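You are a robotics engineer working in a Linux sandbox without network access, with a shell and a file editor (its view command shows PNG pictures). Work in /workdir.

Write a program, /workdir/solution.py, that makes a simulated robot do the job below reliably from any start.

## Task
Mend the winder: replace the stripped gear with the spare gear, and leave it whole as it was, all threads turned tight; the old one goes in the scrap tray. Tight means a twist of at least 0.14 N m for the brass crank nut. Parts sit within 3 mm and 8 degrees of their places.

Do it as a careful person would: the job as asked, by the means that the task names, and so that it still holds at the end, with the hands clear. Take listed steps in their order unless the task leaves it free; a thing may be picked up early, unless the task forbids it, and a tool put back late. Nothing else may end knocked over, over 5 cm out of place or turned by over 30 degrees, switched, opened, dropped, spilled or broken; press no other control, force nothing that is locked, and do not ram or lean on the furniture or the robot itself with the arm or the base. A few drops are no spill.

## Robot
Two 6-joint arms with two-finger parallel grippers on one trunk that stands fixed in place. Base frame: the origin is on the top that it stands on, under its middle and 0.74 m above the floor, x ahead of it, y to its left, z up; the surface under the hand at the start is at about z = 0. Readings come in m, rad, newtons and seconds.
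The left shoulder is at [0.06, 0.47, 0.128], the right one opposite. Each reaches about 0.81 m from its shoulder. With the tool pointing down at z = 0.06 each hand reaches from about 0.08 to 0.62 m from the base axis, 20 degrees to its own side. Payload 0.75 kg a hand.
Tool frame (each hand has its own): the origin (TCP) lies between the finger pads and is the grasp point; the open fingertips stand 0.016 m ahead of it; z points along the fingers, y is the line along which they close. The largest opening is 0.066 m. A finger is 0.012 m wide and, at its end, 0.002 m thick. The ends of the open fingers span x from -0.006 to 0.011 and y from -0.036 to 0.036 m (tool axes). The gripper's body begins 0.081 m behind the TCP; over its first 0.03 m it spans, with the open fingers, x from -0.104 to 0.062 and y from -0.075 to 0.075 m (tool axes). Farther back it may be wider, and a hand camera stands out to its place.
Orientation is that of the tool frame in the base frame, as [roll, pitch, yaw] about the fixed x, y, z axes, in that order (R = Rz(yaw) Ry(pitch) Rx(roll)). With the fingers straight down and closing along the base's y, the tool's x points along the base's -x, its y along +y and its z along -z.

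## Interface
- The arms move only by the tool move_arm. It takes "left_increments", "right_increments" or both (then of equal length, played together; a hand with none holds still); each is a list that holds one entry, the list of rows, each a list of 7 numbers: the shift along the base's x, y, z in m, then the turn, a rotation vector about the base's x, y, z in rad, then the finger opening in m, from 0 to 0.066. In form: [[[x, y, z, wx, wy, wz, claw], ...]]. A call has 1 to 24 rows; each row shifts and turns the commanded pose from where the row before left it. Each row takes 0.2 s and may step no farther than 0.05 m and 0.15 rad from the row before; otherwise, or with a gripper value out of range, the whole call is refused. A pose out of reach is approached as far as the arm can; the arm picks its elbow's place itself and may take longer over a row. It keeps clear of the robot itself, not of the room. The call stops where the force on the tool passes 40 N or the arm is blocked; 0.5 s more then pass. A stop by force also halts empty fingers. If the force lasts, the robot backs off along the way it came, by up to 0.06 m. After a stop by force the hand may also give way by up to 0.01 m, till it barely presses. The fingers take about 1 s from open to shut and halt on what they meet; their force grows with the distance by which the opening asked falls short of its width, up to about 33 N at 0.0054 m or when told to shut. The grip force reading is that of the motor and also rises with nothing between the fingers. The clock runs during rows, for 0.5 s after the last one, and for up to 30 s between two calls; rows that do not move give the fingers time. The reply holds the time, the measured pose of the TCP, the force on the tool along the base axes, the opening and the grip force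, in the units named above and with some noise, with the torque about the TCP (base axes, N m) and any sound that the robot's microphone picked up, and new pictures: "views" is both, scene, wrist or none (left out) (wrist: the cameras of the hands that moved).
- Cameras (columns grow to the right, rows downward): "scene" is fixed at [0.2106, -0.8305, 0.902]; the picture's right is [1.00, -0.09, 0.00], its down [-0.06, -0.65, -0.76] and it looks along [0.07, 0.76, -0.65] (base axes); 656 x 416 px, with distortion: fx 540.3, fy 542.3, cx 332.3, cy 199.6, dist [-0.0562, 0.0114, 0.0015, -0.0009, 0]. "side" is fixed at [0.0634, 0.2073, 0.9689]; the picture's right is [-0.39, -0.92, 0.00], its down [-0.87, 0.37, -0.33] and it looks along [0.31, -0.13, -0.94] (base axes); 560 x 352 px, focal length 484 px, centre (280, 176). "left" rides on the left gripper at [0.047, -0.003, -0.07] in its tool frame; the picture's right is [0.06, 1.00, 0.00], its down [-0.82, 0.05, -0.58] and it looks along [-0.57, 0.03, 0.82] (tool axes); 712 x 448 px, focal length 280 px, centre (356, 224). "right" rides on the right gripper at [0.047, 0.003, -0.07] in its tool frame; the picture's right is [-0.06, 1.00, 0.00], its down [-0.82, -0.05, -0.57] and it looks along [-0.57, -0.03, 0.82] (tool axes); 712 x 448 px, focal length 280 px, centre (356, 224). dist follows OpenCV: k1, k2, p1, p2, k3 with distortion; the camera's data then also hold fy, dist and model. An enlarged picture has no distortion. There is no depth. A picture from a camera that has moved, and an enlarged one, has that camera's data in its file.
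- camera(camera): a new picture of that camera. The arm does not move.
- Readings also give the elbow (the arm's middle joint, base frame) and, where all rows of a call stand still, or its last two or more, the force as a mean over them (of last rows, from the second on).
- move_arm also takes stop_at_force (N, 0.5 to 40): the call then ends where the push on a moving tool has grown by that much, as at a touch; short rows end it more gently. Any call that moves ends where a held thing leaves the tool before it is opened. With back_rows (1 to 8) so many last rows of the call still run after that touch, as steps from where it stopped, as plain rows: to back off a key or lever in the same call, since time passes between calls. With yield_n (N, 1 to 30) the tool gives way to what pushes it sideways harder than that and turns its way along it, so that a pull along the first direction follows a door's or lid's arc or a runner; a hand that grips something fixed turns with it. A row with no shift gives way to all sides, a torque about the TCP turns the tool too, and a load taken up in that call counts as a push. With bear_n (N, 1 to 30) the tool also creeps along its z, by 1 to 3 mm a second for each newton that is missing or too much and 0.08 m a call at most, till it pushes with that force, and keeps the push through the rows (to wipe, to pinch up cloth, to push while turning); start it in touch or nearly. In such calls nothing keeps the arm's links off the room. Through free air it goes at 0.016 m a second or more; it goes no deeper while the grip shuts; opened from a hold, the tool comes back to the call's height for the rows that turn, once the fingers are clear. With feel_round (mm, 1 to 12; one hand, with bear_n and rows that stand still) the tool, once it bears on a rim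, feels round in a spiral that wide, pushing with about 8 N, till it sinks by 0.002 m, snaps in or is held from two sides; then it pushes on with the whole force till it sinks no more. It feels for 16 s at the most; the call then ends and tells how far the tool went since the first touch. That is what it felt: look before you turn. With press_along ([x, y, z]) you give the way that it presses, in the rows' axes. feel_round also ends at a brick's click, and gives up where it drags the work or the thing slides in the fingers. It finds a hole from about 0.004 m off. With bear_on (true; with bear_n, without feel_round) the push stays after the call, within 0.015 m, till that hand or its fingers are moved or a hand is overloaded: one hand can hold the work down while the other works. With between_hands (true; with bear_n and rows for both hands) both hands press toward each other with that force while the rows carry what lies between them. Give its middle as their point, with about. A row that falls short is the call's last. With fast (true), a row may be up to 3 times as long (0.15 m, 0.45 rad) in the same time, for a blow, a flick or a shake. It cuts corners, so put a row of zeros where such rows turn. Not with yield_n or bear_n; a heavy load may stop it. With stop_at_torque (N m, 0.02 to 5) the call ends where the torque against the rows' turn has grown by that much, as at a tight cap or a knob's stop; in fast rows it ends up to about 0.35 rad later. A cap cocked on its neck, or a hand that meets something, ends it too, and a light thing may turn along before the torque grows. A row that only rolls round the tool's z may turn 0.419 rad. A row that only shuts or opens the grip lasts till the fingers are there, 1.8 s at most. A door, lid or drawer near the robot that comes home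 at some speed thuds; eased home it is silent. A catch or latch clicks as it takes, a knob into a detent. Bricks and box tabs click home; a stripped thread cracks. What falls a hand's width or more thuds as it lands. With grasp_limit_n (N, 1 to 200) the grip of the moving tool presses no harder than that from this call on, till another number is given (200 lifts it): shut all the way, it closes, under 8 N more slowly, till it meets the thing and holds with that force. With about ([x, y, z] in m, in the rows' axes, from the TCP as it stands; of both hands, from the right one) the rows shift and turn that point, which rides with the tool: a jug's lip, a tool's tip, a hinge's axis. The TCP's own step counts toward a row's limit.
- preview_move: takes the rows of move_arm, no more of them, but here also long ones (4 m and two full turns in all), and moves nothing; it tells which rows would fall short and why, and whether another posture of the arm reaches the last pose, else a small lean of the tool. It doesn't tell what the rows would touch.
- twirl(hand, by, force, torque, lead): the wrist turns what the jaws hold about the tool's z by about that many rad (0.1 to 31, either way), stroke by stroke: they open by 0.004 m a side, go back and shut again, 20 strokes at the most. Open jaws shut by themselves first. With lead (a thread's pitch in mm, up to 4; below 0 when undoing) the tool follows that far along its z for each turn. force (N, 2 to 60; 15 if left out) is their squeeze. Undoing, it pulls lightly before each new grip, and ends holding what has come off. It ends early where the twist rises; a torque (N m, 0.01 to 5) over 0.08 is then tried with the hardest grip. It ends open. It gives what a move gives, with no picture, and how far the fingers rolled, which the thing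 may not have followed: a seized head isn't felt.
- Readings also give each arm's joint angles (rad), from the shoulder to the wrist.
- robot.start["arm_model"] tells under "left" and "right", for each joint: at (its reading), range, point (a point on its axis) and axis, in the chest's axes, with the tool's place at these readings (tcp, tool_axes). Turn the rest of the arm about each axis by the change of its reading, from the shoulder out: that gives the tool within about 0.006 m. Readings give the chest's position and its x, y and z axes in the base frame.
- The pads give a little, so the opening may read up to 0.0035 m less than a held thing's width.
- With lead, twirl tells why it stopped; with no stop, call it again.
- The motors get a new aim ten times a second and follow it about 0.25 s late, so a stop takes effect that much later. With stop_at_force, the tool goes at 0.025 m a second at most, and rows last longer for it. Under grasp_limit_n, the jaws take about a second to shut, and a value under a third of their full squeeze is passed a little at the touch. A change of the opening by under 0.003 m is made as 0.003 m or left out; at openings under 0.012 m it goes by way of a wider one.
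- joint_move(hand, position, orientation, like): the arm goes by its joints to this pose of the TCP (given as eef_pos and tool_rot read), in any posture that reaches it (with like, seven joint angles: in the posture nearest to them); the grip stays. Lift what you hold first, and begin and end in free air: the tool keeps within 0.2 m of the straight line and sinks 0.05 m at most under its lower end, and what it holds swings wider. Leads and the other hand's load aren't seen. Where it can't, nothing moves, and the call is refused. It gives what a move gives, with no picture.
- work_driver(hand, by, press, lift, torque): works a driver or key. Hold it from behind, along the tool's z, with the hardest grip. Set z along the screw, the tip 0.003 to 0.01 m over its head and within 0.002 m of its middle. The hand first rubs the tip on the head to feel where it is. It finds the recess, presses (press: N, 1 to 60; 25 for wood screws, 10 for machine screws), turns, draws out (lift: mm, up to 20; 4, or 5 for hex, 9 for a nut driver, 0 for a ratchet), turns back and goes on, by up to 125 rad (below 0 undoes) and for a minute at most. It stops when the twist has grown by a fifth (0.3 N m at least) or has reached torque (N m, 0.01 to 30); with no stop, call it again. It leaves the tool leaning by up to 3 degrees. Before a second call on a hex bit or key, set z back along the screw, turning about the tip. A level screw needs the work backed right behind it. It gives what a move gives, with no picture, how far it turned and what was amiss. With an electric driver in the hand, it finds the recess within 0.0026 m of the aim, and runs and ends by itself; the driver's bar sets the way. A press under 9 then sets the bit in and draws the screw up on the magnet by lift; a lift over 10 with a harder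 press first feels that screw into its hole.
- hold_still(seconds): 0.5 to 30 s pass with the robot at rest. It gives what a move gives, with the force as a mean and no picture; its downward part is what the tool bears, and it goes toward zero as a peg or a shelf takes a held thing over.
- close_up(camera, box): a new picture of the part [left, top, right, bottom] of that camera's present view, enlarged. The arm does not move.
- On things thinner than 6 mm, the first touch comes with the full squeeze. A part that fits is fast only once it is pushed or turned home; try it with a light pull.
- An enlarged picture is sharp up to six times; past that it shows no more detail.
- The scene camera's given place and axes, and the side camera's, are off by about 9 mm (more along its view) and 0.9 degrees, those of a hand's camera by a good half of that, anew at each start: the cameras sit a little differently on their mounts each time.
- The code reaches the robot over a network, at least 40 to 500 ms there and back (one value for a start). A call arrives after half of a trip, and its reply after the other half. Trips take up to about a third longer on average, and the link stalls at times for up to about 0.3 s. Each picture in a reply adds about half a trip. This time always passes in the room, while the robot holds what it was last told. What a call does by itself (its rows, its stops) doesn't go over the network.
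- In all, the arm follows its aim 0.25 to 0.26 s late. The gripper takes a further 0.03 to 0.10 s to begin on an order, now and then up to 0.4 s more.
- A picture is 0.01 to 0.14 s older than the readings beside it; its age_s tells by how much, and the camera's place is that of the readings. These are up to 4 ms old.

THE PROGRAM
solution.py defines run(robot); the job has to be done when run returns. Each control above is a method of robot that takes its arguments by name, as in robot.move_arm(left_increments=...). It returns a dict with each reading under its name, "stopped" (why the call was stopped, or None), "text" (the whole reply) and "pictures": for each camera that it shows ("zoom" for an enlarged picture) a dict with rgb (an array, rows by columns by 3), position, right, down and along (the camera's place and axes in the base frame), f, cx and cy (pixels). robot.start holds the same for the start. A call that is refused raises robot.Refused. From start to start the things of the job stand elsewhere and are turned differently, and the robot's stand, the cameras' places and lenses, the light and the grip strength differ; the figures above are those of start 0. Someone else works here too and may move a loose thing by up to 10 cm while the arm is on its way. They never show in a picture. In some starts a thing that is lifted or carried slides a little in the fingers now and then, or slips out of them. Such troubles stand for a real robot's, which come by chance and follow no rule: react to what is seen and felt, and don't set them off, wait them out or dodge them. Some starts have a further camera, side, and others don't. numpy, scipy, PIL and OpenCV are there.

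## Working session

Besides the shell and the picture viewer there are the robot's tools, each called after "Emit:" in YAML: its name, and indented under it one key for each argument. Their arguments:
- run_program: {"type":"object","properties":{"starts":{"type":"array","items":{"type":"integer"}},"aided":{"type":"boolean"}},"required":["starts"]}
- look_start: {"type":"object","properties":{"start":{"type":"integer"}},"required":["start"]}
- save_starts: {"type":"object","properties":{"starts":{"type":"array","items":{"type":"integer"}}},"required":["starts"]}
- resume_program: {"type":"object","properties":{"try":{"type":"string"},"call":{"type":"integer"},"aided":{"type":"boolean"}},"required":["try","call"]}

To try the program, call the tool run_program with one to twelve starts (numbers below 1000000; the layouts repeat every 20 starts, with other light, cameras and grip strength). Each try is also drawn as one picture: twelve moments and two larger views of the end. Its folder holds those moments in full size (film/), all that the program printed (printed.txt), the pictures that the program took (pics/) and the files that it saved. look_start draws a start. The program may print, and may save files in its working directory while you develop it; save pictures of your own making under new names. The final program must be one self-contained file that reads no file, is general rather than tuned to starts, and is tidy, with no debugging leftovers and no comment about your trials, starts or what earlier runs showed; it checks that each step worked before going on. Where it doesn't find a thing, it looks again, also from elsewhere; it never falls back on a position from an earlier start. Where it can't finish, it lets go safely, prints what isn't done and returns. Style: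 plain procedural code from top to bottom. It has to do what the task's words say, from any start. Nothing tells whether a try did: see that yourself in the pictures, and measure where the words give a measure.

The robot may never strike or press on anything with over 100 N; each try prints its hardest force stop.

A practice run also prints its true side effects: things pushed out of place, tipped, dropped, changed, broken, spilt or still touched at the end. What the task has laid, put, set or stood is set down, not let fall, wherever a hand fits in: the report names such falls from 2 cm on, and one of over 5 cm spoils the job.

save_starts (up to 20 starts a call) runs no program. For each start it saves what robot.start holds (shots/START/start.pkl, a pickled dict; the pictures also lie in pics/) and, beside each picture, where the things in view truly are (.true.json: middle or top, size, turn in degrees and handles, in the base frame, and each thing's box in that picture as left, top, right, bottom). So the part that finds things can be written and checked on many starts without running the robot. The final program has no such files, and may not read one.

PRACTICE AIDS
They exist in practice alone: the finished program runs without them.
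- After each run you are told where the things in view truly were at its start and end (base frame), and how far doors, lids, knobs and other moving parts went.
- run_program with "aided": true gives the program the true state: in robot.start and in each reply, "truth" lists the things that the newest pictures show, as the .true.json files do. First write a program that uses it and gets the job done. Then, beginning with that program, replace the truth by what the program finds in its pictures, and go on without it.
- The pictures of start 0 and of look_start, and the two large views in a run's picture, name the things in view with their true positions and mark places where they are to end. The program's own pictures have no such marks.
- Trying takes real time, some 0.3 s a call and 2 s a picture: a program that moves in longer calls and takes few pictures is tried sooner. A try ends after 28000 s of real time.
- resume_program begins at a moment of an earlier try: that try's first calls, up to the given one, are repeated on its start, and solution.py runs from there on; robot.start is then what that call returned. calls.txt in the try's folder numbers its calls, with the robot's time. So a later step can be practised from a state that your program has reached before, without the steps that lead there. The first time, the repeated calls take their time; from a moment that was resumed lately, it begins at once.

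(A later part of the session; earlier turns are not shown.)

```bash
cd /workdir/dev; cat p5_room.py p7_job.py
```

```text
from p4_parts import *
#---8<---

# ---------------------------------------------------------------- room on the bench
# The bench is a map of cells. What is not bare mat, the blue tray's floor or a known thing counts as an
# obstacle: a low one where it is small, and one that rises steeply where it is large.

CELL = 0.005
BENCH = np.stack(np.meshgrid(np.arange(-0.1, 0.75, CELL), np.arange(-0.8, 0.8, CELL), [0.0], indexing='ij'), -1)[:, :, 0]
TRAY_FLOOR = 0.005
LEVEL = 0.01


def cells_of(points):
    cells = np.rint((points[..., :2] - BENCH[0, 0, :2]) / CELL).astype(int)
    return np.clip(cells, 0, np.array(BENCH.shape[:2]) - 1)


def shadow(points):
    """The cells under the hull of these points."""
    hull = cv2.convexHull(np.ascontiguousarray(cells_of(points)[:, ::-1], np.int32))
    return cv2.fillConvexPoly(np.zeros(BENCH.shape[:2], np.uint8), hull, 1) > 0


def distance_from(mask):
    return cv2.distanceTransform((~mask).astype(np.uint8), cv2.DIST_L2, 5) * CELL


def heights_of(things):
    heights = np.zeros(BENCH.shape[:2])
    for item in things:
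        for solid in item.solids:
            points = apply(item.T, rims(solid))
            heights = np.maximum(heights, shadow(points) * points[:, 2].max())
    return heights


def map_bench(shop, views):
    clear = np.zeros(BENCH.shape[:2], bool)
    for view in views:
        pixels = project(view, BENCH)
        clear |= inside(view, pixels) & ~behind_fingers(view, pixels) & is_mat(sample(view.soft, pixels))
    clear = distance_from(distance_from(~clear) > CELL) < 1.5 * CELL
    clear |= distance_from(heights_of(standing(shop)) > 0) < 2.5 * CELL
    clear = distance_from(distance_from(clear) > CELL) > CELL
    tray = heights_of([shop.tray]) > 0 if shop.tray.place else np.zeros_like(clear)
    large = distance_from(distance_from(clear | tray) > 0.075) < 0.075
    shop.obstacles = np.where(clear, 0, np.minimum(0.028 + 2 * distance_from(~large), 0.27))
    shop.obstacles[tray] = np.where(distance_from(~tray) > 0.02, 0, 0.013)[tray]
    shop.ground = tray * TRAY_FLOOR


def ground_under(shop, points):
    return shop.ground[tuple(np.moveaxis(cells_of(points), -1, 0))]


def standing(shop, but=()):
    """The winder and those parts that are known to stand somewhere."""
    return [item for item in shop.items if item.place in ('winder', 'bench') and all(item is not b for b in but)]


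def room_around(shop, but=(), also=()):
    """For each level and cell, how far off the nearest obstacle is."""
    things = standing(shop, but) + list(also) + [shop.scrap] * (shop.scrap.place is not None)
    heights, room = np.maximum(shop.obstacles, heights_of(things)), []
    for z in np.arange(0, 0.4, LEVEL):
        beside = np.minimum(distance_from(heights > z + 0.002), 1.0)
        room.append(np.minimum(beside, room[-1] + LEVEL) if room else beside)
    return np.array(room, np.float32)


def clearance(room, poses, points):
    """How far each point lies from an obstacle, in each pose."""
    world = apply_each(poses, points)
    cells = cells_of(world)
    return room[np.clip(world[..., 2] / LEVEL + 0.25, 0, len(room) - 1).astype(int), cells[..., 0], cells[..., 1]]


def hand_points(opening):
    """Points on the fingers, the camera and the underside of the gripper's body, in the grip frame."""
    points = [[x, side * y, -h] for h in (0, 0.02, 0.04, 0.06, 0.08) for x in (-0.002 - 0.36 * h, 0.008 + 0.2 * h)
              for y in {opening / 2, opening / 2 + 0.45 * h} for side in (-1, 1)]
    points += [[x, y, -0.078] for x in (0.035, 0.06) for y in (-0.02, 0, 0.02)]
    points += [[x, y, -0.097] for x in np.linspace(-0.104, 0.062, 8) for y in np.linspace(-0.075, 0.075, 7)]
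    return np.array(points)


def headroom(poses, points):
    """How far the points stay over the mat in each grip pose, those far up the hand keeping a margin."""
    return (apply_each(poses, points)[..., 2] + 0.1 * np.minimum(points[:, 2], 0)).min(1)


def wrist_bend(arm, poses):
    """The angle between the forearm and the fingers in each grip pose."""
    out = unit(poses[:, :3, 3] - WRIST * poses[:, :3, 2] - arm.points[1])
    stretch = np.minimum(span(arm, poses) / (2 * LINK), 1)[:, None]
    forearm = stretch * out - np.sqrt(1 - stretch ** 2) * unit(UP - out[:, 2:] * out)
    return np.arccos(np.clip(np.sum(forearm * poses[:, :3, 2], 1), -1, 1))


def awkwardness(arm, room, poses, opening, sweep=0.0):
    """How badly each grip pose suits the arm, for nearness to obstacles and to the ends of its reach."""
    crowding = np.exp(-clearance(room, poses, hand_points(opening)) / 0.012)
    radius = np.linalg.norm(poses[:, :2, 3] - arm.points[1][:2], axis=1)
    turned = np.abs(twist(arm, poses)) + sweep
    excess = [20 * (turned - 2.7), 50 * (span(arm, poses) - 0.565), 30 * (0.22 - radius),
              20 * (np.abs(wrist_bend(arm, poses) - 1.35) - 0.65), 3000 * (0.001 - headroom(poses, hand_points(opening)))]
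    return 3 * crowding.max(1) + 0.3 * crowding.sum(1) + 0.05 * turned + np.maximum(excess, 0).sum(0)


def easiest(arm, room, poses, opening, sweep=0.0):
    return int(np.argmin(awkwardness(arm, room, np.array(poses), opening, sweep)))


def reaches(arm, point):
    return span(arm, fingers_down(point, 0.0)) < LONGEST - 0.008


def free_spot(shop, arm, item, hold, taker=None, lie=np.eye(4)):
    """A pose in which to set the part down: on the blue tray or out of the way, or within the taker's reach."""
    room = room_around(shop, [item], [spot for name, spot in shop.reserved.items() if name != item.name and not taker])
    points = BENCH[::3, ::3].reshape(-1, 3)
    points = points + UP * ground_under(shop, points)[:, None]
    points = points[(np.linalg.norm(points - arm.points[1], axis=1) < 0.6) & (room[0][tuple(cells_of(points).T)] > 0.02)]
    poses = np.tile([upright(yaw=yaw) for yaw in ROUND], (len(points), 1, 1))
    poses[:, :3, 3] = np.repeat(points, len(ROUND), axis=0)
    grips = poses @ lie @ inv(hold)
    margin = clearance(room, poses, apply(lie, part_points(item)) * [1, 1, 0]).min(1)
    if not np.any(margin > 0.012):
        raise Failed(f'there is no room to set the {item.name} down')
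    cost = awkwardness(arm, room, grips, item.opening) + 50 * (margin <= 0.012) + 2 * np.exp(-margin / 0.015)
    if taker:
        cost += 60 * np.maximum(span(taker, grips) - 0.555, 0) + 2 * span(taker, grips) + span(arm, grips)
    else:
        cost += 8 * np.maximum(span(arm, grips) - 0.46, 0) - (poses[:, 2, 3] > 0)
        cost += 2 * np.linalg.norm(poses[:, :2, 3] - shop.base.T[:2, 3], axis=1)
    return poses[np.argmin(cost)] @ lie


def reserve(shop, arm, item, taker=None):
    spot = thing(item.name, item.solids)
    spot.T = free_spot(shop, arm, item, inv(fingers_down(item.grasp, item.headings[0])), taker)
    shop.reserved[item.name] = spot


def other_arm(shop, arm):
    return shop.arms[shop.arms[0] is arm]


def travel(shop, arm, goal, **options):
    """Up, across and down to the goal, no higher than it takes to clear what is on the bench."""
    here, room, points = grip_pose(arm), room_around(shop), hand_points(arm.claw if arm.held is None else arm.opening)
    if arm.held is not None:
        points = np.vstack([points, apply(arm.hold, part_points(arm.held))])
    line = line_of_poses(arm, here, goal, 0.01)
    for height in np.arange(max(here[2, 3], goal[2, 3]), 0.4, 0.01):
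        line[:, 2, 3] = height
        if clearance(room, line, points).min() > 0.017 and headroom(line, points).min() > 0.008:
            break
    if height > here[2, 3] + 0.004:
        move(arm, raised(here, height - here[2, 3]), 0.02, dwell=0, relax=False, learn=False)
    if height > goal[2, 3] + 0.004:
        move(arm, line[-1], 0.035)
    return move(arm, goal, 0.035 if height <= goal[2, 3] + 0.004 else 0.02, **options)
from p6_handle import *
#---8<---

# ---------------------------------------------------------------- the nut
# The crank's knob leaves the fingers a quarter of a turn, so the nut is turned in strokes. Where it turns hard,
# the strokes are short and the nut lies in the middle of the pads, so that it cannot roll out of them.

SWEEP = 0.81
SHORT = 0.45
THREAD = 0.0078
STROKE = 0.00125 * SWEEP / np.pi
TIGHT = 0.18


def nut_heading(shop, arm, way):
    """The hand's heading, in the nut's frame, at which a stroke begins; way is 1 to undo and -1 to tighten."""
    nut = shop.nut
    nut.T = upright(*nut.T[:3, 3], yaw_of(shop.crank.T))
    poses = [nut.T @ grasp_of(nut, heading) for heading in (0.0, np.pi)]
    return np.pi * easiest(arm, room_around(shop, [nut]), poses, nut.opening, SWEEP) - way * SWEEP


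def nut_height(shop):
    """How far the nut stands over the crank."""
    return shop.nut.T[2, 3] - shop.nut.seat[2, 3] + THREAD


def stroke(arm, nut, angle, **options):
    """Shut, turn, open and turn back; tells whether the twist ended the turn."""
    start = arm.command
    send(arm, [start], [0.0])
    if abs(arm.opening - nut.width) > 0.003:
        raise Mishap('the fingers have missed the nut')
    reply = send(arm, [start @ upright(yaw=-angle)], **options)
    note('  stroke', round(angle, 2), reply[arm.name + '_moment'][2], round(arm.opening * 1e3, 1), round(arm.q[5], 3), bool(reply['stopped']))  #DEV
    send(arm, [start @ upright(yaw=yaw_of(inv(start) @ arm.command)), start], [nut.opening] * 2)
    return bool(reply['stopped'])


def undo_nut(shop, arm):
    nut, heading = shop.nut, nut_heading(shop, arm, 1)
    approach(shop, arm, nut, grasp_of(nut, heading, PADS_MIDDLE))
    sight_part(shop, arm, nut)
    first = nut_height(shop)
    for _ in range(14):
        if nut_height(shop) < first + 0.0007:
            settle(arm, nut.T @ grasp_of(nut, heading, PADS_MIDDLE))
            for _ in range(2):
                stroke(arm, nut, SHORT)
            sight_part(shop, arm, nut)
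            settle(arm, nut.T @ grasp_of(nut, heading))
        needed = max(2, int((THREAD - nut_height(shop)) / STROKE) + 3)
        for _ in range(min(needed, 5)):
            stroke(arm, nut, 2 * SWEEP)
        sight_part(shop, arm, nut)
        note('nut height', round(nut_height(shop) * 1e3, 2))  #DEV
        settle(arm, nut.T @ grasp_of(nut, heading))
        if needed <= 5 and nut_height(shop) > THREAD - 0.0015:
            return
    raise Failed('the nut does not come undone')


def tighten_nut(shop, arm):
    nut, heading = shop.nut, nut_heading(shop, arm, -1)
    approach(shop, arm, nut, grasp_of(nut, heading))
    for _ in range(14):
        seated = any(stroke(arm, nut, -2 * SWEEP, stop_at_torque=0.1) for _ in range(5))
        sight_part(shop, arm, nut)
        note('nut height', round(nut_height(shop) * 1e3, 2))  #DEV
        if seated and nut_height(shop) < 0.0015:
            settle(arm, nut.T @ grasp_of(nut, heading, PADS_MIDDLE))
            if sum(stroke(arm, nut, -SHORT, stop_at_torque=TIGHT) for _ in range(3)) >= 2:
                return
        settle(arm, nut.T @ grasp_of(nut, heading))
    raise Failed('the nut does not come tight')


# ---------------------------------------------------------------- the job

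def make_shop(robot):
    shop, mat = make_things(), Record(phase=None)
    shop.arms = [make_arm(robot, name, mat) for name in ('left', 'right')]
    shop.items = [shop.base, shop.large, shop.pinion, shop.old, shop.spare, shop.cover, shop.cone, shop.crank, shop.nut]
    for item in shop.items[1:]:
        item.T = item.seat.copy()
    shop.nut.T, shop.spare.T = raised(shop.nut.seat, -THREAD), upright(z=TRAY_FLOOR)
    shop.reserved, shop.lost = {}, None
    shop.obstacles, shop.ground = np.zeros((2,) + BENCH.shape[:2])
    shop.views = calibrate_hands(shop.arms)
    return shop


def take_stock(shop):
    """Find the winder, the spare gear and the trays, and map the room on the bench."""
    for arm in sorted(shop.arms, key=lambda arm: -side_of(arm) * grip_pose(arm)[1, 3]):
        withdraw(shop, arm)
    winder = [item for item in shop.items if item is not shop.spare]
    for turned in (0.0, 0.5, -0.5):
        shop.views += survey(shop, turned)
        if min([find_fingers(arm, [view for view in shop.views if view.grip is arm.grip]) for arm in shop.arms]) < 0.6:
            raise Mishap('the fingers cannot be made out in the pictures')
        for group in (winder, [shop.scrap], [shop.spare], [shop.tray]):
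            if group[0].place is None:
                share = find_shape(shop.views, group, standing(shop), (0.3, 0.0), 0.5)
                note('found', group[0].name, round(share, 2), mm(group[0].T))  #DEV
                for item in group if share > SEEN else []:
                    item.place = 'winder' if group is winder else 'bench'
        missing = [item.name for item in (shop.base, shop.scrap, shop.spare) if item.place is None]
        if not missing:
            return map_bench(shop, shop.views)
    raise Failed(f'the {missing[0]} cannot be found')


def plan_room(shop, arm):
    """Keep room free for passing the gears between the hands, and for the large parts."""
    if not all(reaches(arm, item.T[:3, 3]) for item in (shop.spare, shop.scrap)):
        reserve(shop, arm, shop.spare, other_arm(shop, arm))
    reserve(shop, arm, shop.cover)
    reserve(shop, arm, shop.cone)


def measure_shank(shop, arm, gear):
    """Look from beside the gear's square shank how it is turned."""
    top = apply(gear.T, [0, 0, 0.05])
    heading = bearing(arm, gear.T)
    travel(shop, arm, fingers_down(top + apply(upright(yaw=heading), [0.01, 0, 0.035]), heading))
    view = look(arm)
    sight(shop, arm, on_winder(shop), [view], RESTING)
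    views, was, fits = [view, enlarge(arm, view, top, 0.025)], gear.T.copy(), []
    for yaw in (0, -0.5, 0.5):
        gear.T = was @ upright(yaw=yaw)
        share = fit_shape(views, [gear], standing(shop, [gear]), np.array([4e-4] * 2 + [1e-5] * 3 + [0.3]), 0.003)
        fits.append((share, yaw_of(gear.T) - yaw_of(was)))
    note('shank', gear.name, [(round(s, 2), round(np.degrees(y), 1)) for s, y in fits])  #DEV
    gear.T = was @ upright(yaw=wrap(max(fits)[1], np.pi / 2))


def remove_nut(shop, arm):
    if shop.nut.place == 'winder':
        undo_nut(shop, arm)
        pick_up(shop, arm, shop.nut, shop.nut.width)
    carry(shop, arm, shop.nut, park)


def scrap_gear(shop, arm):
    carry(shop, arm if reaches(arm, shop.scrap.T[:3, 3]) else other_arm(shop, arm), shop.old, put_in_scrap)


def mount(shop, arm, item):
    if arm.held is None and item.place == 'bench' and (item is shop.cone or item is shop.crank):
        measure_shank(shop, arm, shop.pinion if item is shop.cone else shop.large)
    carry(shop, arm, item, fit_on)


def steps_of(shop):
    arm = nearest_arm(shop.arms, shop.base.T[:3, 3])
    return ([('take the nut off', remove_nut, arm)]
            + [(f'take the {item.name} off', carry, arm, item, park) for item in (shop.crank, shop.cone, shop.cover)]
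            + [('put the stripped gear in the scrap tray', scrap_gear, arm)]
            + [(f'fit the {item.name}', mount, arm, item) for item in (shop.spare, shop.cover, shop.cone, shop.crank, shop.nut)]
            + [('tighten the nut', tighten_nut, arm)])


def clear_hand(shop, arm):
    back_off(shop, arm)
    if arm.held is not None:
        park(shop, arm, arm.held)
    withdraw(shop, arm)


def run(robot):
    shop, steps = make_shop(robot), [('mend the winder',)]
    try:
        persist(shop, take_stock)
        steps = steps_of(shop)
        plan_room(shop, nearest_arm(shop.arms, shop.base.T[:3, 3]))
        while steps:
            checkpoint(shop, steps[0][0])  #DEV
            persist(shop, *steps[0][1:])
            steps.pop(0)
        print('The winder is mended, and the stripped gear is in the scrap tray.')
    except (Failed, robot.Refused) as trouble:
        print(f'Stopping, because {trouble}. Not done: {", ".join(step[0] for step in steps)}.')
        note('FAILED', trouble, traceback.format_exc()[-900:])  #DEV
    shop.lost = None
    for arm in shop.arms:
        try:
            persist(shop, clear_hand, arm)
        except (Failed, robot.Refused) as trouble:
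            print(f'The {arm.name} hand is not clear, because {trouble}.')
```

```bash
cd /workdir/dev; cat p6_handle.py
```

```text
from p5_room import *
#---8<---

# ---------------------------------------------------------------- finding things

HOVER = 0.045
PADS_MIDDLE = 0.003
SEEN = 0.45
SURE = 0.62
ASKEW = 0.12
TOPPLED = 0.5
NEAR = np.array([0.001, 0.001, 1e-5, 1e-5, 1e-5, 0.005])
LOOSE = np.array([0.01, 0.01, 0.004, 0.03, 0.03, 0.3])
FIXED = np.full(6, 1e-6)
SLIDING = np.array([0.004, 0.0005, 0.004, 0.02, 0.12, 0.03])


def on_winder(shop):
    return [item for item in shop.items if item.place == 'winder']


def in_the_way(shop, arm, but):
    """The things that may hide these from the hand's camera."""
    return standing(shop, but) + [item for item in [arm.held] if item is not None and all(item is not b for b in but)]


def look_closely(arm, item):
    view, (middle, size) = look(arm), bounds(item)
    return [view] if size > 0.067 else [view, enlarge(arm, view, apply(item.T, middle), size + 0.008)]


def side_of(arm):
    return np.sign(arm.points[1][1])


def nearest_arm(arms, point):
    return min(arms, key=lambda arm: span(arm, fingers_down(point, 0.0)))


def withdraw(shop, arm):
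    """Take the hand up and out to its own side."""
    rest = fingers_down([0.25, 0.45 * side_of(arm), 0.25], 0.0)
    if norm(gap(rest, grip_pose(arm))[:3]) > 0.03:
        travel(shop, arm, rest)


def survey(shop, turned=0.0):
    """Views of the whole bench from above, each empty hand taking its own side."""
    views = []
    for arm in [arm for arm in shop.arms if arm.held is None]:
        withdraw(shop, other_arm(shop, arm))
        side, arm.claw = side_of(arm), WIDE
        for x, y, heading in ((0.3, 0.42, 0.0), (0.42, 0.2, 0.0), (0.3, 0.1, -0.8), (0.18, 0.14, -0.8)):
            travel(shop, arm, fingers_down([x, y * side, 0.25], (heading + turned) * side))
            views.append(look(arm))
    return views


def look_around(shop, point, size=None):
    """Views of the point from three sides, by the nearest empty hand; with a size, each is followed by an enlarged one."""
    arm = nearest_arm([arm for arm in shop.arms if arm.held is None], point)
    withdraw(shop, other_arm(shop, arm))
    arm.claw, views = WIDE, []
    for heading in bearing(arm, upright(*point)) + np.array([-1.2, 0, 1.2]):
        outward = (apply(upright(*point, heading), [-0.07, 0, 0]) - arm.points[1]) * [1, 1, 0]
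        place = arm.points[1] + np.clip(norm(outward), 0.24, 0.5) * unit(outward)
        travel(shop, arm, fingers_down([*place[:2], 0.2], heading))
        views.append(look(arm))
        views += [enlarge(arm, views[-1], point, size)] if size else []
    return views


def levels_of(item):
    """The heights at which a thing can stand: on the mat, in a tray, on the winder or on its seat."""
    return {0.0, 0.005, 0.016, 0.026, 0.036, item.seat[2, 3]} if hasattr(item, 'seat') else {0.0}


def fit_resting(views, group, others, within=0.006):
    """Fit the group to the views; it is taken to stand upright on a known level unless that is plainly wrong."""
    lead = group[0]
    share = fit_shape(views, group, others, LOOSE, within)
    level = min(levels_of(lead), key=lambda z: abs(z - lead.T[2, 3]))
    note('  free', lead.name, round(share, 2), mm(lead.T))  #DEV
    if abs(level - lead.T[2, 3]) < 0.003 and tilt_of(lead.T) < 0.07:
        shift_group(group, upright(*lead.T[:2, 3], level, yaw_of(lead.T)))
        share = fit_shape(views, group, others, RESTING, 0.002)
    return share


def find_part(shop, item, views, near, radius):
    """Look closely at the likeliest places for a part, which may lie in any pose; tells whether it was found."""
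    others, (middle, size) = standing(shop, [item]), bounds(item)
    item.T = upright(z=TRAY_FLOOR / 2)
    share = find_shape(views, [item], others, near, radius)
    note('  upright', round(share, 2), mm(item.T))  #DEV
    stands = [item.T] if share > SEEN else []
    points = BENCH[:, :, None] + np.outer(np.arange(0.004, 0.11, CELL), UP)
    chances = 1 / (1 + (shop.obstacles / 0.03) ** 2) / (1 + np.sum((BENCH - near)[..., :2] ** 2, -1) / radius ** 2)
    places = likely_places(views, item, others + [shop.scrap], points, chances[..., None])
    for place in [apply(T, middle) for T in stands] + places:
        close = look_around(shop, place, size + 0.02)
        poses = stands + likely_poses(close[::2], item, others + [shop.scrap], place)
        if best_fit(close, item, others, poses, FREE, 0.005) > SURE:
            fit_resting(close, [item], others, 0.002)
            item.place = 'winder' if norm(gap(item.T, seat_of(shop, item))[:3]) < 0.008 else 'bench'
            return True
    return False


def look_for(shop, lead):
    """Find a thing that is not where it was: near that place first, then all over the bench."""
    group, was = on_winder(shop) if lead is shop.base else [lead], lead.T.copy()
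    near = apply(was, bounds(lead)[0])
    views = look_around(shop, near)
    for attempt, radius in enumerate((0.14, 0.3, 0.5)):
        views += survey(shop, 0.5 * attempt - 0.5) if attempt else []
        note('look_for', lead.name, attempt, mm(was))  #DEV
        if hasattr(lead, 'seat'):
            found = find_part(shop, lead, views, near, radius)
        else:
            found = find_shape(views, group, standing(shop, group), near, radius) > SEEN
        if found:
            return
        shift_group(group, was)
    raise Failed(f'the {lead.name} cannot be found')


def sight(shop, arm, group, views, slack=None, within=0.006):
    """Measure where the group stands; where it is not seen there, it has to be looked for."""
    lead, was, others = group[0], group[0].T.copy(), in_the_way(shop, arm, group)
    share = fit_resting(views, group, others, within) if slack is None else fit_shape(views, group, others, slack, within)
    note('sight', lead.name, round(share, 2), views[0].exact, mm(lead.T), 'd', mm(gap(lead.T, was)))  #DEV
    if share < SEEN:
        shift_group(group, was)
        shop.lost = lead
        raise Mishap(f'the {lead.name} is not where it was')


def sight_part(shop, arm, item):
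    views = look_closely(arm, item)
    if item.place == 'winder':
        sight(shop, arm, on_winder(shop), views[:1], RESTING)
    on_thread = item is shop.nut and item.place == 'winder'
    sight(shop, arm, [item], views, LOOSE * [1, 1, 1, 0.01, 0.01, 0.01] if on_thread else None)


# ---------------------------------------------------------------- taking and putting

def seat_of(shop, item):
    """The part's pose on the winder; the cone and the crank take the turn of their square shanks."""
    carrier = {'cone': shop.pinion, 'crank': shop.large}.get(item.name, shop.base)
    return upright(*(shop.base.T @ item.seat)[:3, 3], yaw_of(carrier.T))


def grasp_of(item, heading, ahead=0.0015):
    """The grip pose in the part's frame, the part lying this far from the last joint's axis toward the pads' middle."""
    return fingers_down(item.grasp + apply(upright(yaw=heading), [ahead, 0, 0]), heading)


def stem_grasp(shop, arm, item):
    """A grasp across a toppled part's stem, the hand leaning as far toward the part's top as there is room."""
    if not len(item.stem):
        raise Failed(f'the {item.name} has toppled')
    choices = list(itertools.product(np.arange(48) * np.pi / 24, np.arange(-2.8, 2.81, 0.07), (0.001, 0.004)))
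    grasps = np.array([fingers_down([item.stem[0], 0, item.stem[1]], heading, lean) @ upright(-PADS_MIDDLE, 0, bite)
                       for heading, lean, bite in choices])
    poses, (_, lean, bite) = item.T @ grasps, np.abs(choices).T
    cost = awkwardness(arm, room_around(shop, [item]), poses, item.opening) + 6 * lean - 400 * bite
    return grasps[np.argmin(cost + 30 * np.abs(poses[:, 2, 1]) + 100 * (poses[:, 2, 2] > -0.66))]


def best_grasp(shop, arm, item):
    """The grasp that suits the part where it is and, if it fits in one turn only, on its seat; and its width there."""
    room, grasps = room_around(shop, [item]), np.array([grasp_of(item, heading) for heading in item.headings])
    places = [item.T, seat_of(shop, item)] if item.symmetry > np.pi else [item.T]
    best = grasps[np.argmin(sum(awkwardness(arm, room, T @ grasps, item.opening) for T in places))]
    crowded = item.place == 'bench' and clearance(room, item.T[None] @ best, hand_points(item.opening)).min() < 0.003
    if tilt_of(item.T) > TOPPLED or crowded and item is shop.crank:
        return stem_grasp(shop, arm, item), item.stem[2]
    return best, item.width


def approach(shop, arm, item, grasp):
    """Bring the open fingers round the part, measuring on the way where it is."""
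    def short_by(distance):
        return item.T @ grasp @ upright(z=-distance)

    withdraw(shop, other_arm(shop, arm))
    arm.claw = item.opening
    for _ in range(3):
        travel(shop, arm, short_by(HOVER))
        sight_part(shop, arm, item)
        if norm(gap(short_by(HOVER), grip_pose(arm))[:2]) < 0.012:
            break
    move(arm, short_by(HOVER - 0.012), 0.01, dwell=0, relax=False, learn=False)
    move(arm, short_by(0.001), 0.008)
    settle(arm, short_by(0))


def cover_is_lifted(shop, arm):
    """Whether the cover has come up with a part that should have slid off its shank."""
    cover, was = shop.cover, shop.cover.T
    share = fit_shape([look(arm)], [cover], in_the_way(shop, arm, [cover]), LOOSE, 0.008)
    change, cover.T = gap(cover.T, was), was
    note('cover lifted?', round(share, 2), mm(change))  #DEV
    return share < 0.35 or change[2] > 0.004 or norm(change[3:5]) > 0.06


def pick_up(shop, arm, item, width):
    """Take the part that lies between the open fingers, and lift it straight off what it sits on."""
    set_fingers(arm, 0.0)
    note('width', item.name, round(arm.opening * 1e3, 1))  #DEV
    if abs(arm.opening - width) > 0.003:
        raise Mishap(f'the fingers have missed the {item.name}')
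    views, stood = look_closely(arm, item), item.T
    share = fit_resting(views, [item], standing(shop, [item]), 0.004)
    note('in fingers', item.name, round(share, 2), mm(gap(item.T, stood)))  #DEV
    if share > SEEN:
        stood = item.T
    mounted, start = item.place == 'winder', grip_pose(arm)
    arm.held, arm.hold, arm.width, item.place = item, inv(views[0].T @ arm.grip) @ stood, arm.opening, 'hand'
    note('hold', item.name, mm(arm.hold))  #DEV
    move(arm, raised(start, 0.02 + mounted * item.entries[0]), 0.005)
    note('lifted', item.name, mm(gap(grip_pose(arm), start)), round(arm.opening * 1e3, 1))  #DEV
    if mounted and shop.cover.place == 'winder' and cover_is_lifted(shop, arm):
        move(arm, start, 0.004, learn=False)
        dip(arm)
        let_go(arm, 'winder', stood)
        raise Mishap(f'the {item.name} has stuck')


def check_hold(shop, arm):
    """Look at the part in the hand, and follow it if it has slid or swung between the pads."""
    item = arm.held
    views = look_closely(arm, item)
    grip, was = views[0].T @ arm.grip, item.T.copy()
    spread = np.kron(np.eye(2), grip[:3, :3]) * SLIDING
    spread[:3, 3:] = np.cross(spread[3:, 3:].T, was[:3, 3] - grip[:3, 3]).T
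    unmoved = fit_shape(views, [item], standing(shop), FIXED)
    slides = [(0, 0)] if unmoved > SURE else itertools.product((0, 0.004, 0.008), (0, -0.25, 0.25, -0.5, 0.5, -0.8, 0.8))
    poses = [grip @ pose(turn([0, swung, 0]), UP * slid) @ arm.hold for slid, swung in slides]
    share = best_fit(views, item, standing(shop), poses, spread @ spread.T, 0.006)
    note('check_hold', item.name, round(unmoved, 2), round(share, 2), views[0].exact, mm(gap(inv(grip) @ item.T, arm.hold)))  #DEV
    if share > max(SEEN, unmoved + 0.1):
        arm.hold = inv(grip) @ item.T
    item.T = grip @ arm.hold
    if norm(gap(item.T, was)[3:]) > ASKEW:
        raise Mishap(f'the {item.name} has swung in the fingers')
    return views


def height_over(arm, goal):
    return (grip_pose(arm) @ arm.hold)[2, 3] - goal[2, 3]


def press_down(arm, angle=0.022):
    for _ in range(5):
        if not dip(arm, angle):
            return


def let_go(arm, place, spot):
    item, arm.held = arm.held, None
    item.T, item.place = spot, place
    set_fingers(arm, item.opening)
    move(arm, raised(grip_pose(arm), HOVER), 0.008)


def set_down(shop, arm, spot):
    """Lower the held part to the spot till it stands, and let go."""
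    item = arm.held
    travel(shop, arm, raised(spot, 0.02) @ inv(arm.hold))
    check_hold(shop, arm)
    move(arm, over(arm, spot @ inv(arm.hold), 0.004), 0.005)
    note('set_down', item.name, mm(spot), round(height_over(arm, spot) * 1e3, 1))  #DEV
    press_down(arm)
    note(' stands', round(height_over(arm, spot) * 1e3, 1))  #DEV
    stands = grip_pose(arm) @ arm.hold
    let_go(arm, 'bench', upright(*stands[:2, 3], spot[2, 3], yaw_of(stands)))


def best_lie(arm):
    """The held part's pose on the mat, as nearly upright as the hand can lean for it."""
    lies = np.array([fingers_down(np.zeros(3), 0.0, lean) @ arm.hold for lean in np.arange(-0.9, 0.91, 0.02)])
    lies[:, 2, 3] -= apply_each(lies, part_points(arm.held))[..., 2].min(1)
    lacking = np.maximum(0.001 - headroom(lies @ inv(arm.hold), hand_points(arm.held.opening)), 0)
    lie = lies[np.argmin(np.arccos(np.clip(lies[:, 2, 2], -1, 1)) + 500 * lacking)]
    return lie if tilt_of(lie) > ASKEW else np.eye(4)


def park(shop, arm, item):
    spot = free_spot(shop, arm, item, arm.hold, lie=best_lie(arm))
    set_down(shop, arm, spot)
    shop.reserved.pop(item.name, None)
    shop.lost = item if tilt_of(spot) > ASKEW else None


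def pass_on(shop, arm, item):
    set_down(shop, arm, free_spot(shop, arm, item, arm.hold, other_arm(shop, arm)))


def easiest_turn(shop, arm, spot):
    """Of the turns in which the held part fits the spot, the one that suits the arm best."""
    spots = [spot @ upright(yaw=yaw) for yaw in np.arange(0, 6.2, arm.held.symmetry)]
    return spots[easiest(arm, room_around(shop), [T @ inv(arm.hold) for T in spots], arm.held.opening)]


def put_in_scrap(shop, arm, item):
    withdraw(shop, other_arm(shop, arm))
    spot = easiest_turn(shop, arm, raised(shop.scrap.T, 0.004))
    travel(shop, arm, raised(spot, 0.07) @ inv(arm.hold))
    sight(shop, arm, [shop.scrap], [look(arm)], RESTING, 0.012)
    set_down(shop, arm, pose(spot[:3, :3], shop.scrap.T[:3, 3] + 0.004 * UP))
    sight_part(shop, arm, item)
    if norm(gap(item.T, shop.scrap.T)[:2]) > 0.025:
        raise Mishap('the stripped gear is not in the scrap tray')


def lower_onto(arm, seat):
    """Lower the held part over each pin or shank in turn and press it down; tells whether nothing was in its way."""
    for height in arm.held.entries:
        start = over(arm, raised(seat, height) @ inv(arm.hold), 0.003)
        move(arm, raised(start, 0.001), 0.006)
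        settle(arm, start, 0.0005, 0.008)
        note(' entry', mm(inv(seat) @ grip_pose(arm) @ arm.hold))  #DEV
        going = True
        while height_over(arm, seat) > max(height - 0.004, 0.0018):
            if not going:
                note(' blocked', mm(inv(seat) @ grip_pose(arm) @ arm.hold))  #DEV
                return False
            going = dip(arm)
        note(' in', mm(inv(seat) @ grip_pose(arm) @ arm.hold))  #DEV
    if height_over(arm, seat) > 0.004:
        move(arm, over(arm, seat @ inv(arm.hold), 0.002), 0.003, learn=False)
        note(' down', mm(inv(seat) @ grip_pose(arm) @ arm.hold))  #DEV
    press_down(arm, 0.028)
    note(' pressed', mm(inv(seat) @ grip_pose(arm) @ arm.hold))  #DEV
    return True


def fit_on(shop, arm, item):
    """Put the held part on its seat, trying a little to each side where it does not go on."""
    withdraw(shop, other_arm(shop, arm))
    turned = inv(seat_of(shop, item)) @ easiest_turn(shop, arm, seat_of(shop, item))
    above = upright(z=item.entries[0] + 0.02)
    lookout = upright(0.11, 0, 0.09) if item is shop.cover else above
    square = item is shop.cone or item is shop.crank
    for x, y, yaw in ((0, 0, 0), (0, 0, 0), (1, 0, 1), (-1, 0, -1), (0, 1, 2), (0, -1, -2), (0, 0, 3), (0, 0, -3), (0, 0, 4)):
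        travel(shop, arm, seat_of(shop, item) @ turned @ lookout @ inv(arm.hold))
        sight(shop, arm, on_winder(shop), check_hold(shop, arm)[:1], NEAR)
        seat = seat_of(shop, item) @ turned @ (upright(yaw=0.18 * yaw) if square else upright(0.001 * x, 0.001 * y))
        if lookout is not above:
            travel(shop, arm, seat @ above @ inv(arm.hold))
            check_hold(shop, arm)
        if lower_onto(arm, seat):
            check_hold(shop, arm)
            note('seated?', item.name, mm(inv(seat) @ item.T))  #DEV
            if item.T[2, 3] - seat[2, 3] < 0.003:
                break
        move(arm, seat @ above @ inv(arm.hold), 0.004)
    else:
        raise Failed(f'the {item.name} does not go on')
    let_go(arm, 'winder', seat)
    sight_part(shop, arm, item)
    miss = gap(item.T, seat_of(shop, item))
    note('after', item.name, mm(miss))  #DEV
    if norm(miss[:3]) > 0.0028 or tilt_of(item.T) > 0.07:
        raise Mishap(f'the {item.name} is not on its seat')


def back_off(shop, arm):
    """Open a hand that holds nothing, and take it up out of the way."""
    item = arm.held
    if item is not None and arm.opening < arm.width - 0.005:
        item.T, item.place, arm.held, shop.lost = grip_pose(arm) @ arm.hold, None, None, item
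    if grip_pose(arm)[2, 3] < 0.16:
        if arm.held is None and arm.claw == 0:
            set_fingers(arm, arm.opening + 0.012)
        move(arm, raised(grip_pose(arm), HOVER), 0.008)


def recover(shop):
    for arm in shop.arms:
        back_off(shop, arm)
    if shop.lost is not None:
        look_for(shop, shop.lost)
        shop.lost = None


def persist(shop, step, *args):
    """Do a step, and after a mishap do it anew."""
    for attempt in range(9):
        try:
            if attempt:
                recover(shop)
            return step(shop, *args)
        except Mishap as mishap:
            print(f'{mishap}; trying again')
            note('MISHAP', mishap)  #DEV
    raise Failed('it has gone wrong too often')


def carry(shop, arm, item, put):
    """Fetch the part and put it away with this hand; the other hand passes it over where it lies out of reach."""
    if arm.held is None:
        helper, point = other_arm(shop, arm), apply(item.T, item.grasp)
        if helper.held is item or not reaches(arm, point) and nearest_arm(shop.arms, point) is helper:
            persist(shop, carry, helper, item, pass_on)
        grasp, width = best_grasp(shop, arm, item)
        note('grasp', item.name, mm(grasp), mm(item.T @ grasp))  #DEV
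        approach(shop, arm, item, grasp)
        pick_up(shop, arm, item, width)
    if tilt_of(arm.hold) < np.pi - ASKEW or norm(apply(arm.hold, item.grasp)) > 0.02:
        park(shop, arm, item)
        raise Mishap(f'the {item.name} lay askew in the fingers')
    put(shop, arm, item)
```

```bash
cd /workdir/dev; cat f1.py; cat xlib.py; cat x3.py; cat dbg.py; cat util.py; cat build.py; cat vw.py; cat lg.sh
```

```text
from p7_job import *
from util import *; from dbg import *
import time
def world(v):
    t=make_things()
    for k,(T,pl) in v.things.items():
        if k!='lost': getattr(t,k).T=T.copy(); getattr(t,k).place=pl
    return t
if __name__=='__main__':
    vs=[V('025_start4',n) for n in range(34,44)]; t=world(vs[0]); item=t.crank
    others=[x for k,x in vars(t).items() if x.place in('winder','bench') and k!='tray' and x is not item]
    t0=time.time(); P=likely_places(vs[:2],item,others,(0.365,0.04),0.14); print(time.time()-t0)
    t0=time.time(); P=likely_places(vs,item,others,(0.3,0.0),0.5); print(time.time()-t0)
    P[1]=np.array([.36,-.035,.019]); use=[v for v in vs if inside(v,project(v,P[1]),20) and not behind_fingers(v,project(v,P[1]))][:3]
    t0=time.time(); Ts=likely_poses(use,item,others,P[1]); print(time.time()-t0)
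    fits=[]
    for T in Ts:
        item.T=T; s=fit_shape(use,[item],others,FREE,0.005); print(round(s,2),mm(item.T)); fits.append((s,item.T))
    item.T=max(fits,key=lambda f:f[0])[1]; ims=[]
    for v in use:
        u=project(v,P[1]).astype(int); im=overlay(v,[item],others=others); im=cv2.copyMakeBorder(im,60,60,60,60,0)[u[1]:u[1]+120,u[0]:u[0]+120]; ims.append(cv2.resize(im,None,fx=3,fy=3))
    cv2.imwrite('../tmp/m1.png',np.hstack(ims))

def topple(shop, arm, item, lean, more, height, xy, headings=None):
    """dev: take the upright part by its stem with a lean, turn it and let go"""
    hs=ROUND if headings is None else headings
    c=np.array([item.stem[0],0,item.stem[1]+0.002])
    gs=np.array([fingers_down(c,h,lean)@upright(-0.003,0,0.002) for h in hs])
    g=gs[np.argmin(awkwardness(arm,room_around(shop,[item]),item.T@gs,item.opening))]
    approach(shop,arm,item,g); pick_up(shop,arm,item,item.stem[2])
    lie=fingers_down(np.zeros(3),0.0,more)@arm.hold; lie[2,3]-=apply(lie,part_points(item))[:,2].min()
    lie=raised(lie,max(height,0.004-headroom((lie@inv(arm.hold))[None],hand_points(0.04))[0]))
    Ts=np.array([upright(*xy,0,y)@lie for y in ROUND]); T=Ts[np.argmin(awkwardness(arm,room_around(shop),Ts@inv(arm.hold),0.04))]
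    travel(shop,arm,T@inv(arm.hold)); note('DROP',item.name,mm(T))
    let_go(arm,'bench',T); shop.lost=item

def mend(shop, arm, item):
    try:
        recover(shop); checkpoint(shop,'found '+item.name); persist(shop,carry,arm,item,park)
    except Failed as e: note('FAILED',e); item.place=None; shop.lost=None

def topple(shop, arm, item, lean, more, height, xy, headings=None):
    """dev: take the upright part by its stem with a lean, turn it and let go"""
    hs=ROUND if headings is None else headings
    c=np.array([item.stem[0],0,item.stem[1]+0.002])
    gs=np.array([fingers_down(c,h,lean)@upright(-0.003,0,0.002) for h in hs])
    g=gs[np.argmin(awkwardness(arm,room_around(shop,[item]),item.T@gs,item.opening))]
    approach(shop,arm,item,g); pick_up(shop,arm,item,item.stem[2])
    lie=fingers_down(np.zeros(3),0.0,more)@arm.hold; lie[2,3]-=apply(lie,part_points(item))[:,2].min()
    lie=raised(lie,max(height,0.004-headroom((lie@inv(arm.hold))[None],hand_points(0.04))[0]))
    Ts=np.array([upright(*xy,0,y)@lie for y in ROUND]); T=Ts[np.argmin(awkwardness(arm,room_around(shop),Ts@inv(arm.hold),0.04))]
    travel(shop,arm,T@inv(arm.hold)); note('DROP',item.name,mm(T))
    let_go(arm,'bench',T); shop.lost=item

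def mend(shop, arm, item):
    try:
        recover(shop); checkpoint(shop,'found '+item.name); persist(shop,carry,arm,item,park)
    except Failed as e: note('FAILED',e); item.place=None; shop.lost=None
def run(robot):
    robot=rec.Rec(robot,335); shop,_=restore(robot,'/workdir/runs/027_start8/s335.pkl'); arm=shop.arms[0]
    for item,*a in ((shop.crank,0.7,-0.7,0.002,(0.37,0.12),[np.pi/2,-np.pi/2]),(shop.nut,-0.65,1.4,0.002,(0.37,0.16)),(shop.cone,-0.75,0.85,0.002,(0.37,0.14))):
        checkpoint(shop,'topple '+item.name); persist(shop,topple,arm,item,*a); mend(shop,arm,item)
    checkpoint(shop,'end')
"""dev helpers used inside runs"""
import pickle,os,numpy as np,cv2,time
from scipy.spatial.transform import Rotation
N=[0]; ROBOT=[None]; OUT=[None]; T0=time.time()
def note(*a):
    if ROBOT[0] is None: print(*a); return
    if OUT[0] is None: OUT[0]=open('out.txt','w')
    print(f'{ROBOT[0].n} v{N[0]}',*a,file=OUT[0],flush=True)
def mm(T):
    T=np.asarray(T)
    v=np.r_[T[:3,3]*1000,np.degrees(Rotation.from_matrix(T[:3,:3]).as_euler('xyz'))] if T.ndim==2 else np.r_[T[:3]*1000,np.degrees(T[3:])]
    return '['+' '.join(f'{x:.1f}' for x in v[:3])+' |'+''.join(f' {x:.1f}' for x in v[3:])+']'
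def keep(view,tag=None):
    if ROBOT[0] is None: return view
    if tag is None:
        import inspect
        st=[f.function for f in inspect.stack(0)[1:6]]; tag=[f for f in st if f not in('look','enlarge','look_closely','sight_part')][0]+'Z'*(st[0]=='enlarge')
    os.makedirs('views',exist_ok=True); N[0]+=1
    d={k:v for k,v in vars(view).items() if k!='soft'}
    d['rgb']=cv2.imencode('.png',d['rgb'])[1]
    if SHOP[0] is not None: d['things']={k:(v.T.copy(),v.place) for k,v in vars(SHOP[0]).items() if hasattr(v,'solids')}
    pickle.dump(d,open(f'views/{N[0]:03d}_{tag.replace(" ","")}.pkl','wb')); return view
SHOP=[None]
def loadview(path):
    from types import SimpleNamespace
    d=pickle.load(open(path,'rb'))
    if d['rgb'].ndim<3: d['rgb']=cv2.imdecode(d['rgb'],1)
    d['soft']=cv2.GaussianBlur(d['rgb'].astype(np.float32),(0,0),0.8)
    return SimpleNamespace(**d)
def checkpoint(shop,name):
    SHOP[0]=shop
    if ROBOT[0] is None: return
    note('==',name,f'sim {ROBOT[0].t:.0f} wall {time.time()-T0:.0f}')
    for a in shop.arms: a.robot=None
    shop.views=[]; pickle.dump((shop,name),open(f's{ROBOT[0].n}.pkl','wb'))
    for a in shop.arms: a.robot=ROBOT[0]
def restore(robot,path):
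    """the saved shop, with the present shapes and facts"""
    from p4_parts import make_things
    shop,name=pickle.load(open(path,'rb'))
    for a in shop.arms: a.robot=robot; a.sightings=getattr(a,'sightings',[]); a.width=getattr(a,'width',0)
    for k,t in vars(make_things()).items():
        if hasattr(shop,k): vars(getattr(shop,k)).update({f:v for f,v in vars(t).items() if f not in('T','place')})
        else: setattr(shop,k,t)
    SHOP[0]=shop
    return shop,name
def save_state(arms,extra=None,name='state'):
    pickle.dump(([{k:v for k,v in vars(a).items() if k!='robot'} for a in arms],extra),open(name+'.pkl','wb'))
def load_state(robot,path):
    from types import SimpleNamespace
    A,extra=pickle.load(open(path,'rb'))
    return [SimpleNamespace(robot=robot,**a) for a in A],extra

def stat(arm,path,mark,way,learn,relax,dwell):
    if ROBOT[0] is None: return
    import inspect
    with open('stat.pkl','ab') as f: pickle.dump(dict(n=ROBOT[0].n,arm=arm.name,q0=path[0],rows=len(path),mark=mark,way=way,q=arm.q,learn=learn,relax=relax,dwell=dwell,held=arm.held and arm.held.name,by=[x.function for x in inspect.stack(0)[2:5]]),f)
import json,glob,pickle,sys,cv2,numpy as np
sys.path.insert(0,'/workdir/tmp')
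from mont import mont
np.set_printoptions(precision=2,suppress=True,linewidth=200)
def loadpic(path):
    p=json.load(open(path[:-4]+'.json'))
    p={k:(np.array(v) if isinstance(v,list) else v) for k,v in p.items()}
    p['rgb']=cv2.imread(path)[...,::-1].copy()
    return p
def shot(i): return pickle.load(open(f'/workdir/shots/{i}/start.pkl','rb'))
def truth(i):
    T={}
    for f in glob.glob(f'/workdir/shots/{i}/pics/*.true.json'):
        for t in json.load(open(f))['things']: T[t['name']]=t
    return T
def overlay(view,things,im=None,others=()):
    from p3_model import expected_edges,project,apply,match_edges
    im=view.rgb[...,::-1].copy() if im is None else im
    for t in things:
        e=expected_edges(view,[t],[o for o in list(things)+list(others) if o is not t])
        if not len(e.points): continue
        P,_,off,sure=match_edges(view,e,t.T,3); sc=view.f/np.linalg.norm(P.mean(0)-view.T[:3,3])
        for u,o,s,r in zip(project(view,apply(t.T,e.points)),off,sure,e.rough):
            cv2.circle(im,(int(u[0]*16),int(u[1]*16)),14,(255,255,0) if abs(o)<max(1.3,5e-4*sc)+r*sc and s>0.5 else (255,0,255),-1,cv2.LINE_AA,4)
    return im
def fit_sizes(obs,free,rounds=(0.003,0.002,0.001,0.0005,0.0004)):
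    """obs: list of (view, things). free: list of (name,[(solid,index,sign)...]) sizes or (name,thing,axis) poses"""
    from p3_model import expected_edges,project,apply,match_edges,edge_normals,outline_of,inv,moved,norm
    def bump(f,d):
        if len(f)==2:
            for s,i,sg in f[1]: s.size[i]+=sg*d
        else:
            for t in (f[1] if isinstance(f[1],list) else [f[1]]):
                e=np.zeros(6); e[f[2]]=d; t.T=t.T@moved(np.eye(4),e)
    def locate(solid,pts):
        s=solid.size
        if solid.round:
            h=(pts[:,2]-s[4])/(s[5]-s[4]); a=np.arctan2(pts[:,1]-s[1],pts[:,0]-s[0])
            def f():
                s=solid.size; r=s[2]+h*(s[3]-s[2]); return np.column_stack([s[0]+r*np.cos(a),s[1]+r*np.sin(a),s[4]+h*(s[5]-s[4])])
        else:
            lo,hi=s[0::2].copy(),s[1::2].copy(); h=(pts-lo)/(hi-lo)
            def f(): s=solid.size; return s[0::2]+h*(s[1::2]-s[0::2])
        return f
    for w in rounds:
        C=[]
        for v,ts in obs:
            for t in ts:
                e=expected_edges(v,[t],[o for o in ts if o is not t])
                if not len(e.points): continue
                sc=v.f/norm(v.T[:3,3]-apply(t.T,e.points.mean(0))); reach=int(np.clip(w*sc,3,30))
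                P,N,off,sure=match_edges(v,e,t.T,reach); sh=max(0.35*reach,1.5e-4*sc)+2*e.rough*sc
                for i in np.unique(e.owner):
                    m=e.owner==i; C.append((v,t,locate(t.solids[i],e.points[m]),N[m],off[m],(sure/(1+(off/sh)**2)**2/sh**2)[m]))
        pred=lambda:np.concatenate([np.sum(project(v,apply(t.T,f()))*N,1) for v,t,f,N,_,_ in C])
        p0=pred(); J=[]
        for f in free: bump(f,1e-5); J.append((pred()-p0)/1e-5); bump(f,-1e-5)
        J=np.array(J).T; off=np.concatenate([c[4] for c in C]); W=np.concatenate([c[5] for c in C])
        H=J.T@(J*W[:,None])+np.diag([1/0.002**2 if len(f)==2 or f[2]<3 else 100 for f in free]); d=np.linalg.solve(H,J.T@(W*off))
        for f,x in zip(free,d): bump(f,x)
    sd=np.sqrt(np.diag(np.linalg.inv(H)))*1000
    print('  '.join(f"{f[0]}={f[1][0][0].size[f[1][0][1]]*1000:.2f}({s:.2f})" for f,s in zip(free,sd) if len(f)==2))
def rectify(view,T,z,x0,x1,y0,y1,px=12,grid=5):
    """view laid on the plane z (mm) of frame T; x right, y up"""
    from p1_geom import project,apply
    xs=np.arange(x0,x1,1/px); ys=np.arange(y1,y0,-1/px); X,Y=np.meshgrid(xs,ys)
    u=project(view,apply(T,np.stack([X,Y,0*X+z],-1)/1000)).astype(np.float32)
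    im=cv2.remap(view.rgb[...,::-1].copy(),u[...,0],u[...,1],cv2.INTER_LINEAR)
    im=(255*(im/255.)**0.7).astype(np.uint8)
    if grid:
      for x in range(int(np.ceil(x0/grid))*grid,int(x1)+1,grid):
        for y in range(int(np.ceil(y0/grid))*grid,int(y1)+1,grid):
            cv2.circle(im,(int((x-x0)*px),int((y1-y)*px)),1,(255,255,0),-1)
        if x%10==0: cv2.putText(im,str(x),(int((x-x0)*px)-8,12),0,0.4,(255,0,255))
    return im
def V(run,n):
    from dbg import loadview
    return loadview(glob.glob(f'/workdir/runs/{run}*/views/{n:03d}_*.pkl')[0])
"""build.py final | dev [checkpoint.pkl [steps]] : writes ../solution.py"""
import sys,glob,re
mode=sys.argv[1]; out=''
for f in sorted(glob.glob('/workdir/dev/p[1-9]_*.py')):
    if 'old' in f: continue
    t=open(f).read(); out+=t.split('#---8<---\n')[1] if '#---8<---' in t else t
    out+='\n'
out=out.rstrip()+'\n'
if mode=='final':
    out=''.join(l for l in out.splitlines(True) if '#DEV' not in l)
else:
    out="import sys; sys.path.insert(0,'/workdir/dev')\nfrom dbg import note,keep,mm,checkpoint,restore,stat\nimport dbg,rec,traceback\n"+out
    if len(sys.argv)>2 and sys.argv[2].endswith('.py'):
        out+=open(sys.argv[2]).read()
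    elif len(sys.argv)>2:
        n=int(re.search(r's(\d+)\.pkl',sys.argv[2]).group(1)); count=int(sys.argv[3]) if len(sys.argv)>3 else 99
        out+=f'''
def run(robot):
    robot=rec.Rec(robot,{n}); shop,first=restore(robot,{sys.argv[2]!r})
    steps=steps_of(shop); k=[s[0] for s in steps].index(first)
    for name,*step in steps[k:k+{count}]:
        checkpoint(shop,name); persist(shop,*step)
    checkpoint(shop,'end')
    if {count}==99:
        for arm in shop.arms: withdraw(shop,arm)
'''
    else:
        out+='''
_run=run
def run(robot):
    robot=rec.Rec(robot); _run(robot); note('END',f'sim {robot.t:.0f} wall {dbg.time.time()-dbg.T0:.0f}')
'''
open('/workdir/solution.py','w').write(out); print(len(out.splitlines()),'lines')
from util import *; from dbg import *
run=sys.argv[1]; fs=sorted(glob.glob(f'/workdir/runs/{run}*/views/*.pkl'))
if len(sys.argv)>4: fs=[f for f in fs if int(f.split('/')[-1][:3]) in list(map(int,sys.argv[4:]))]
mont([loadview(f).rgb[...,::-1] for f in fs],int(sys.argv[2]),'/workdir/tmp/m1.png',float(sys.argv[3]),[f.split('/')[-1][:-4] for f in fs])
#!/bin/sh
# lg.sh RUN 'from-pattern' [n]
grep -v "  stroke\|  dip\|ODD\|sight winder" /workdir/runs/$1/out.txt | sed -n "/$2/,\$p" | head -${3:-60} | sed 's/| -\?0.0 -\?0.0 /|/g; s/ True//; s/the commanded pose.*//' | cut -c1-${4:-150}
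```

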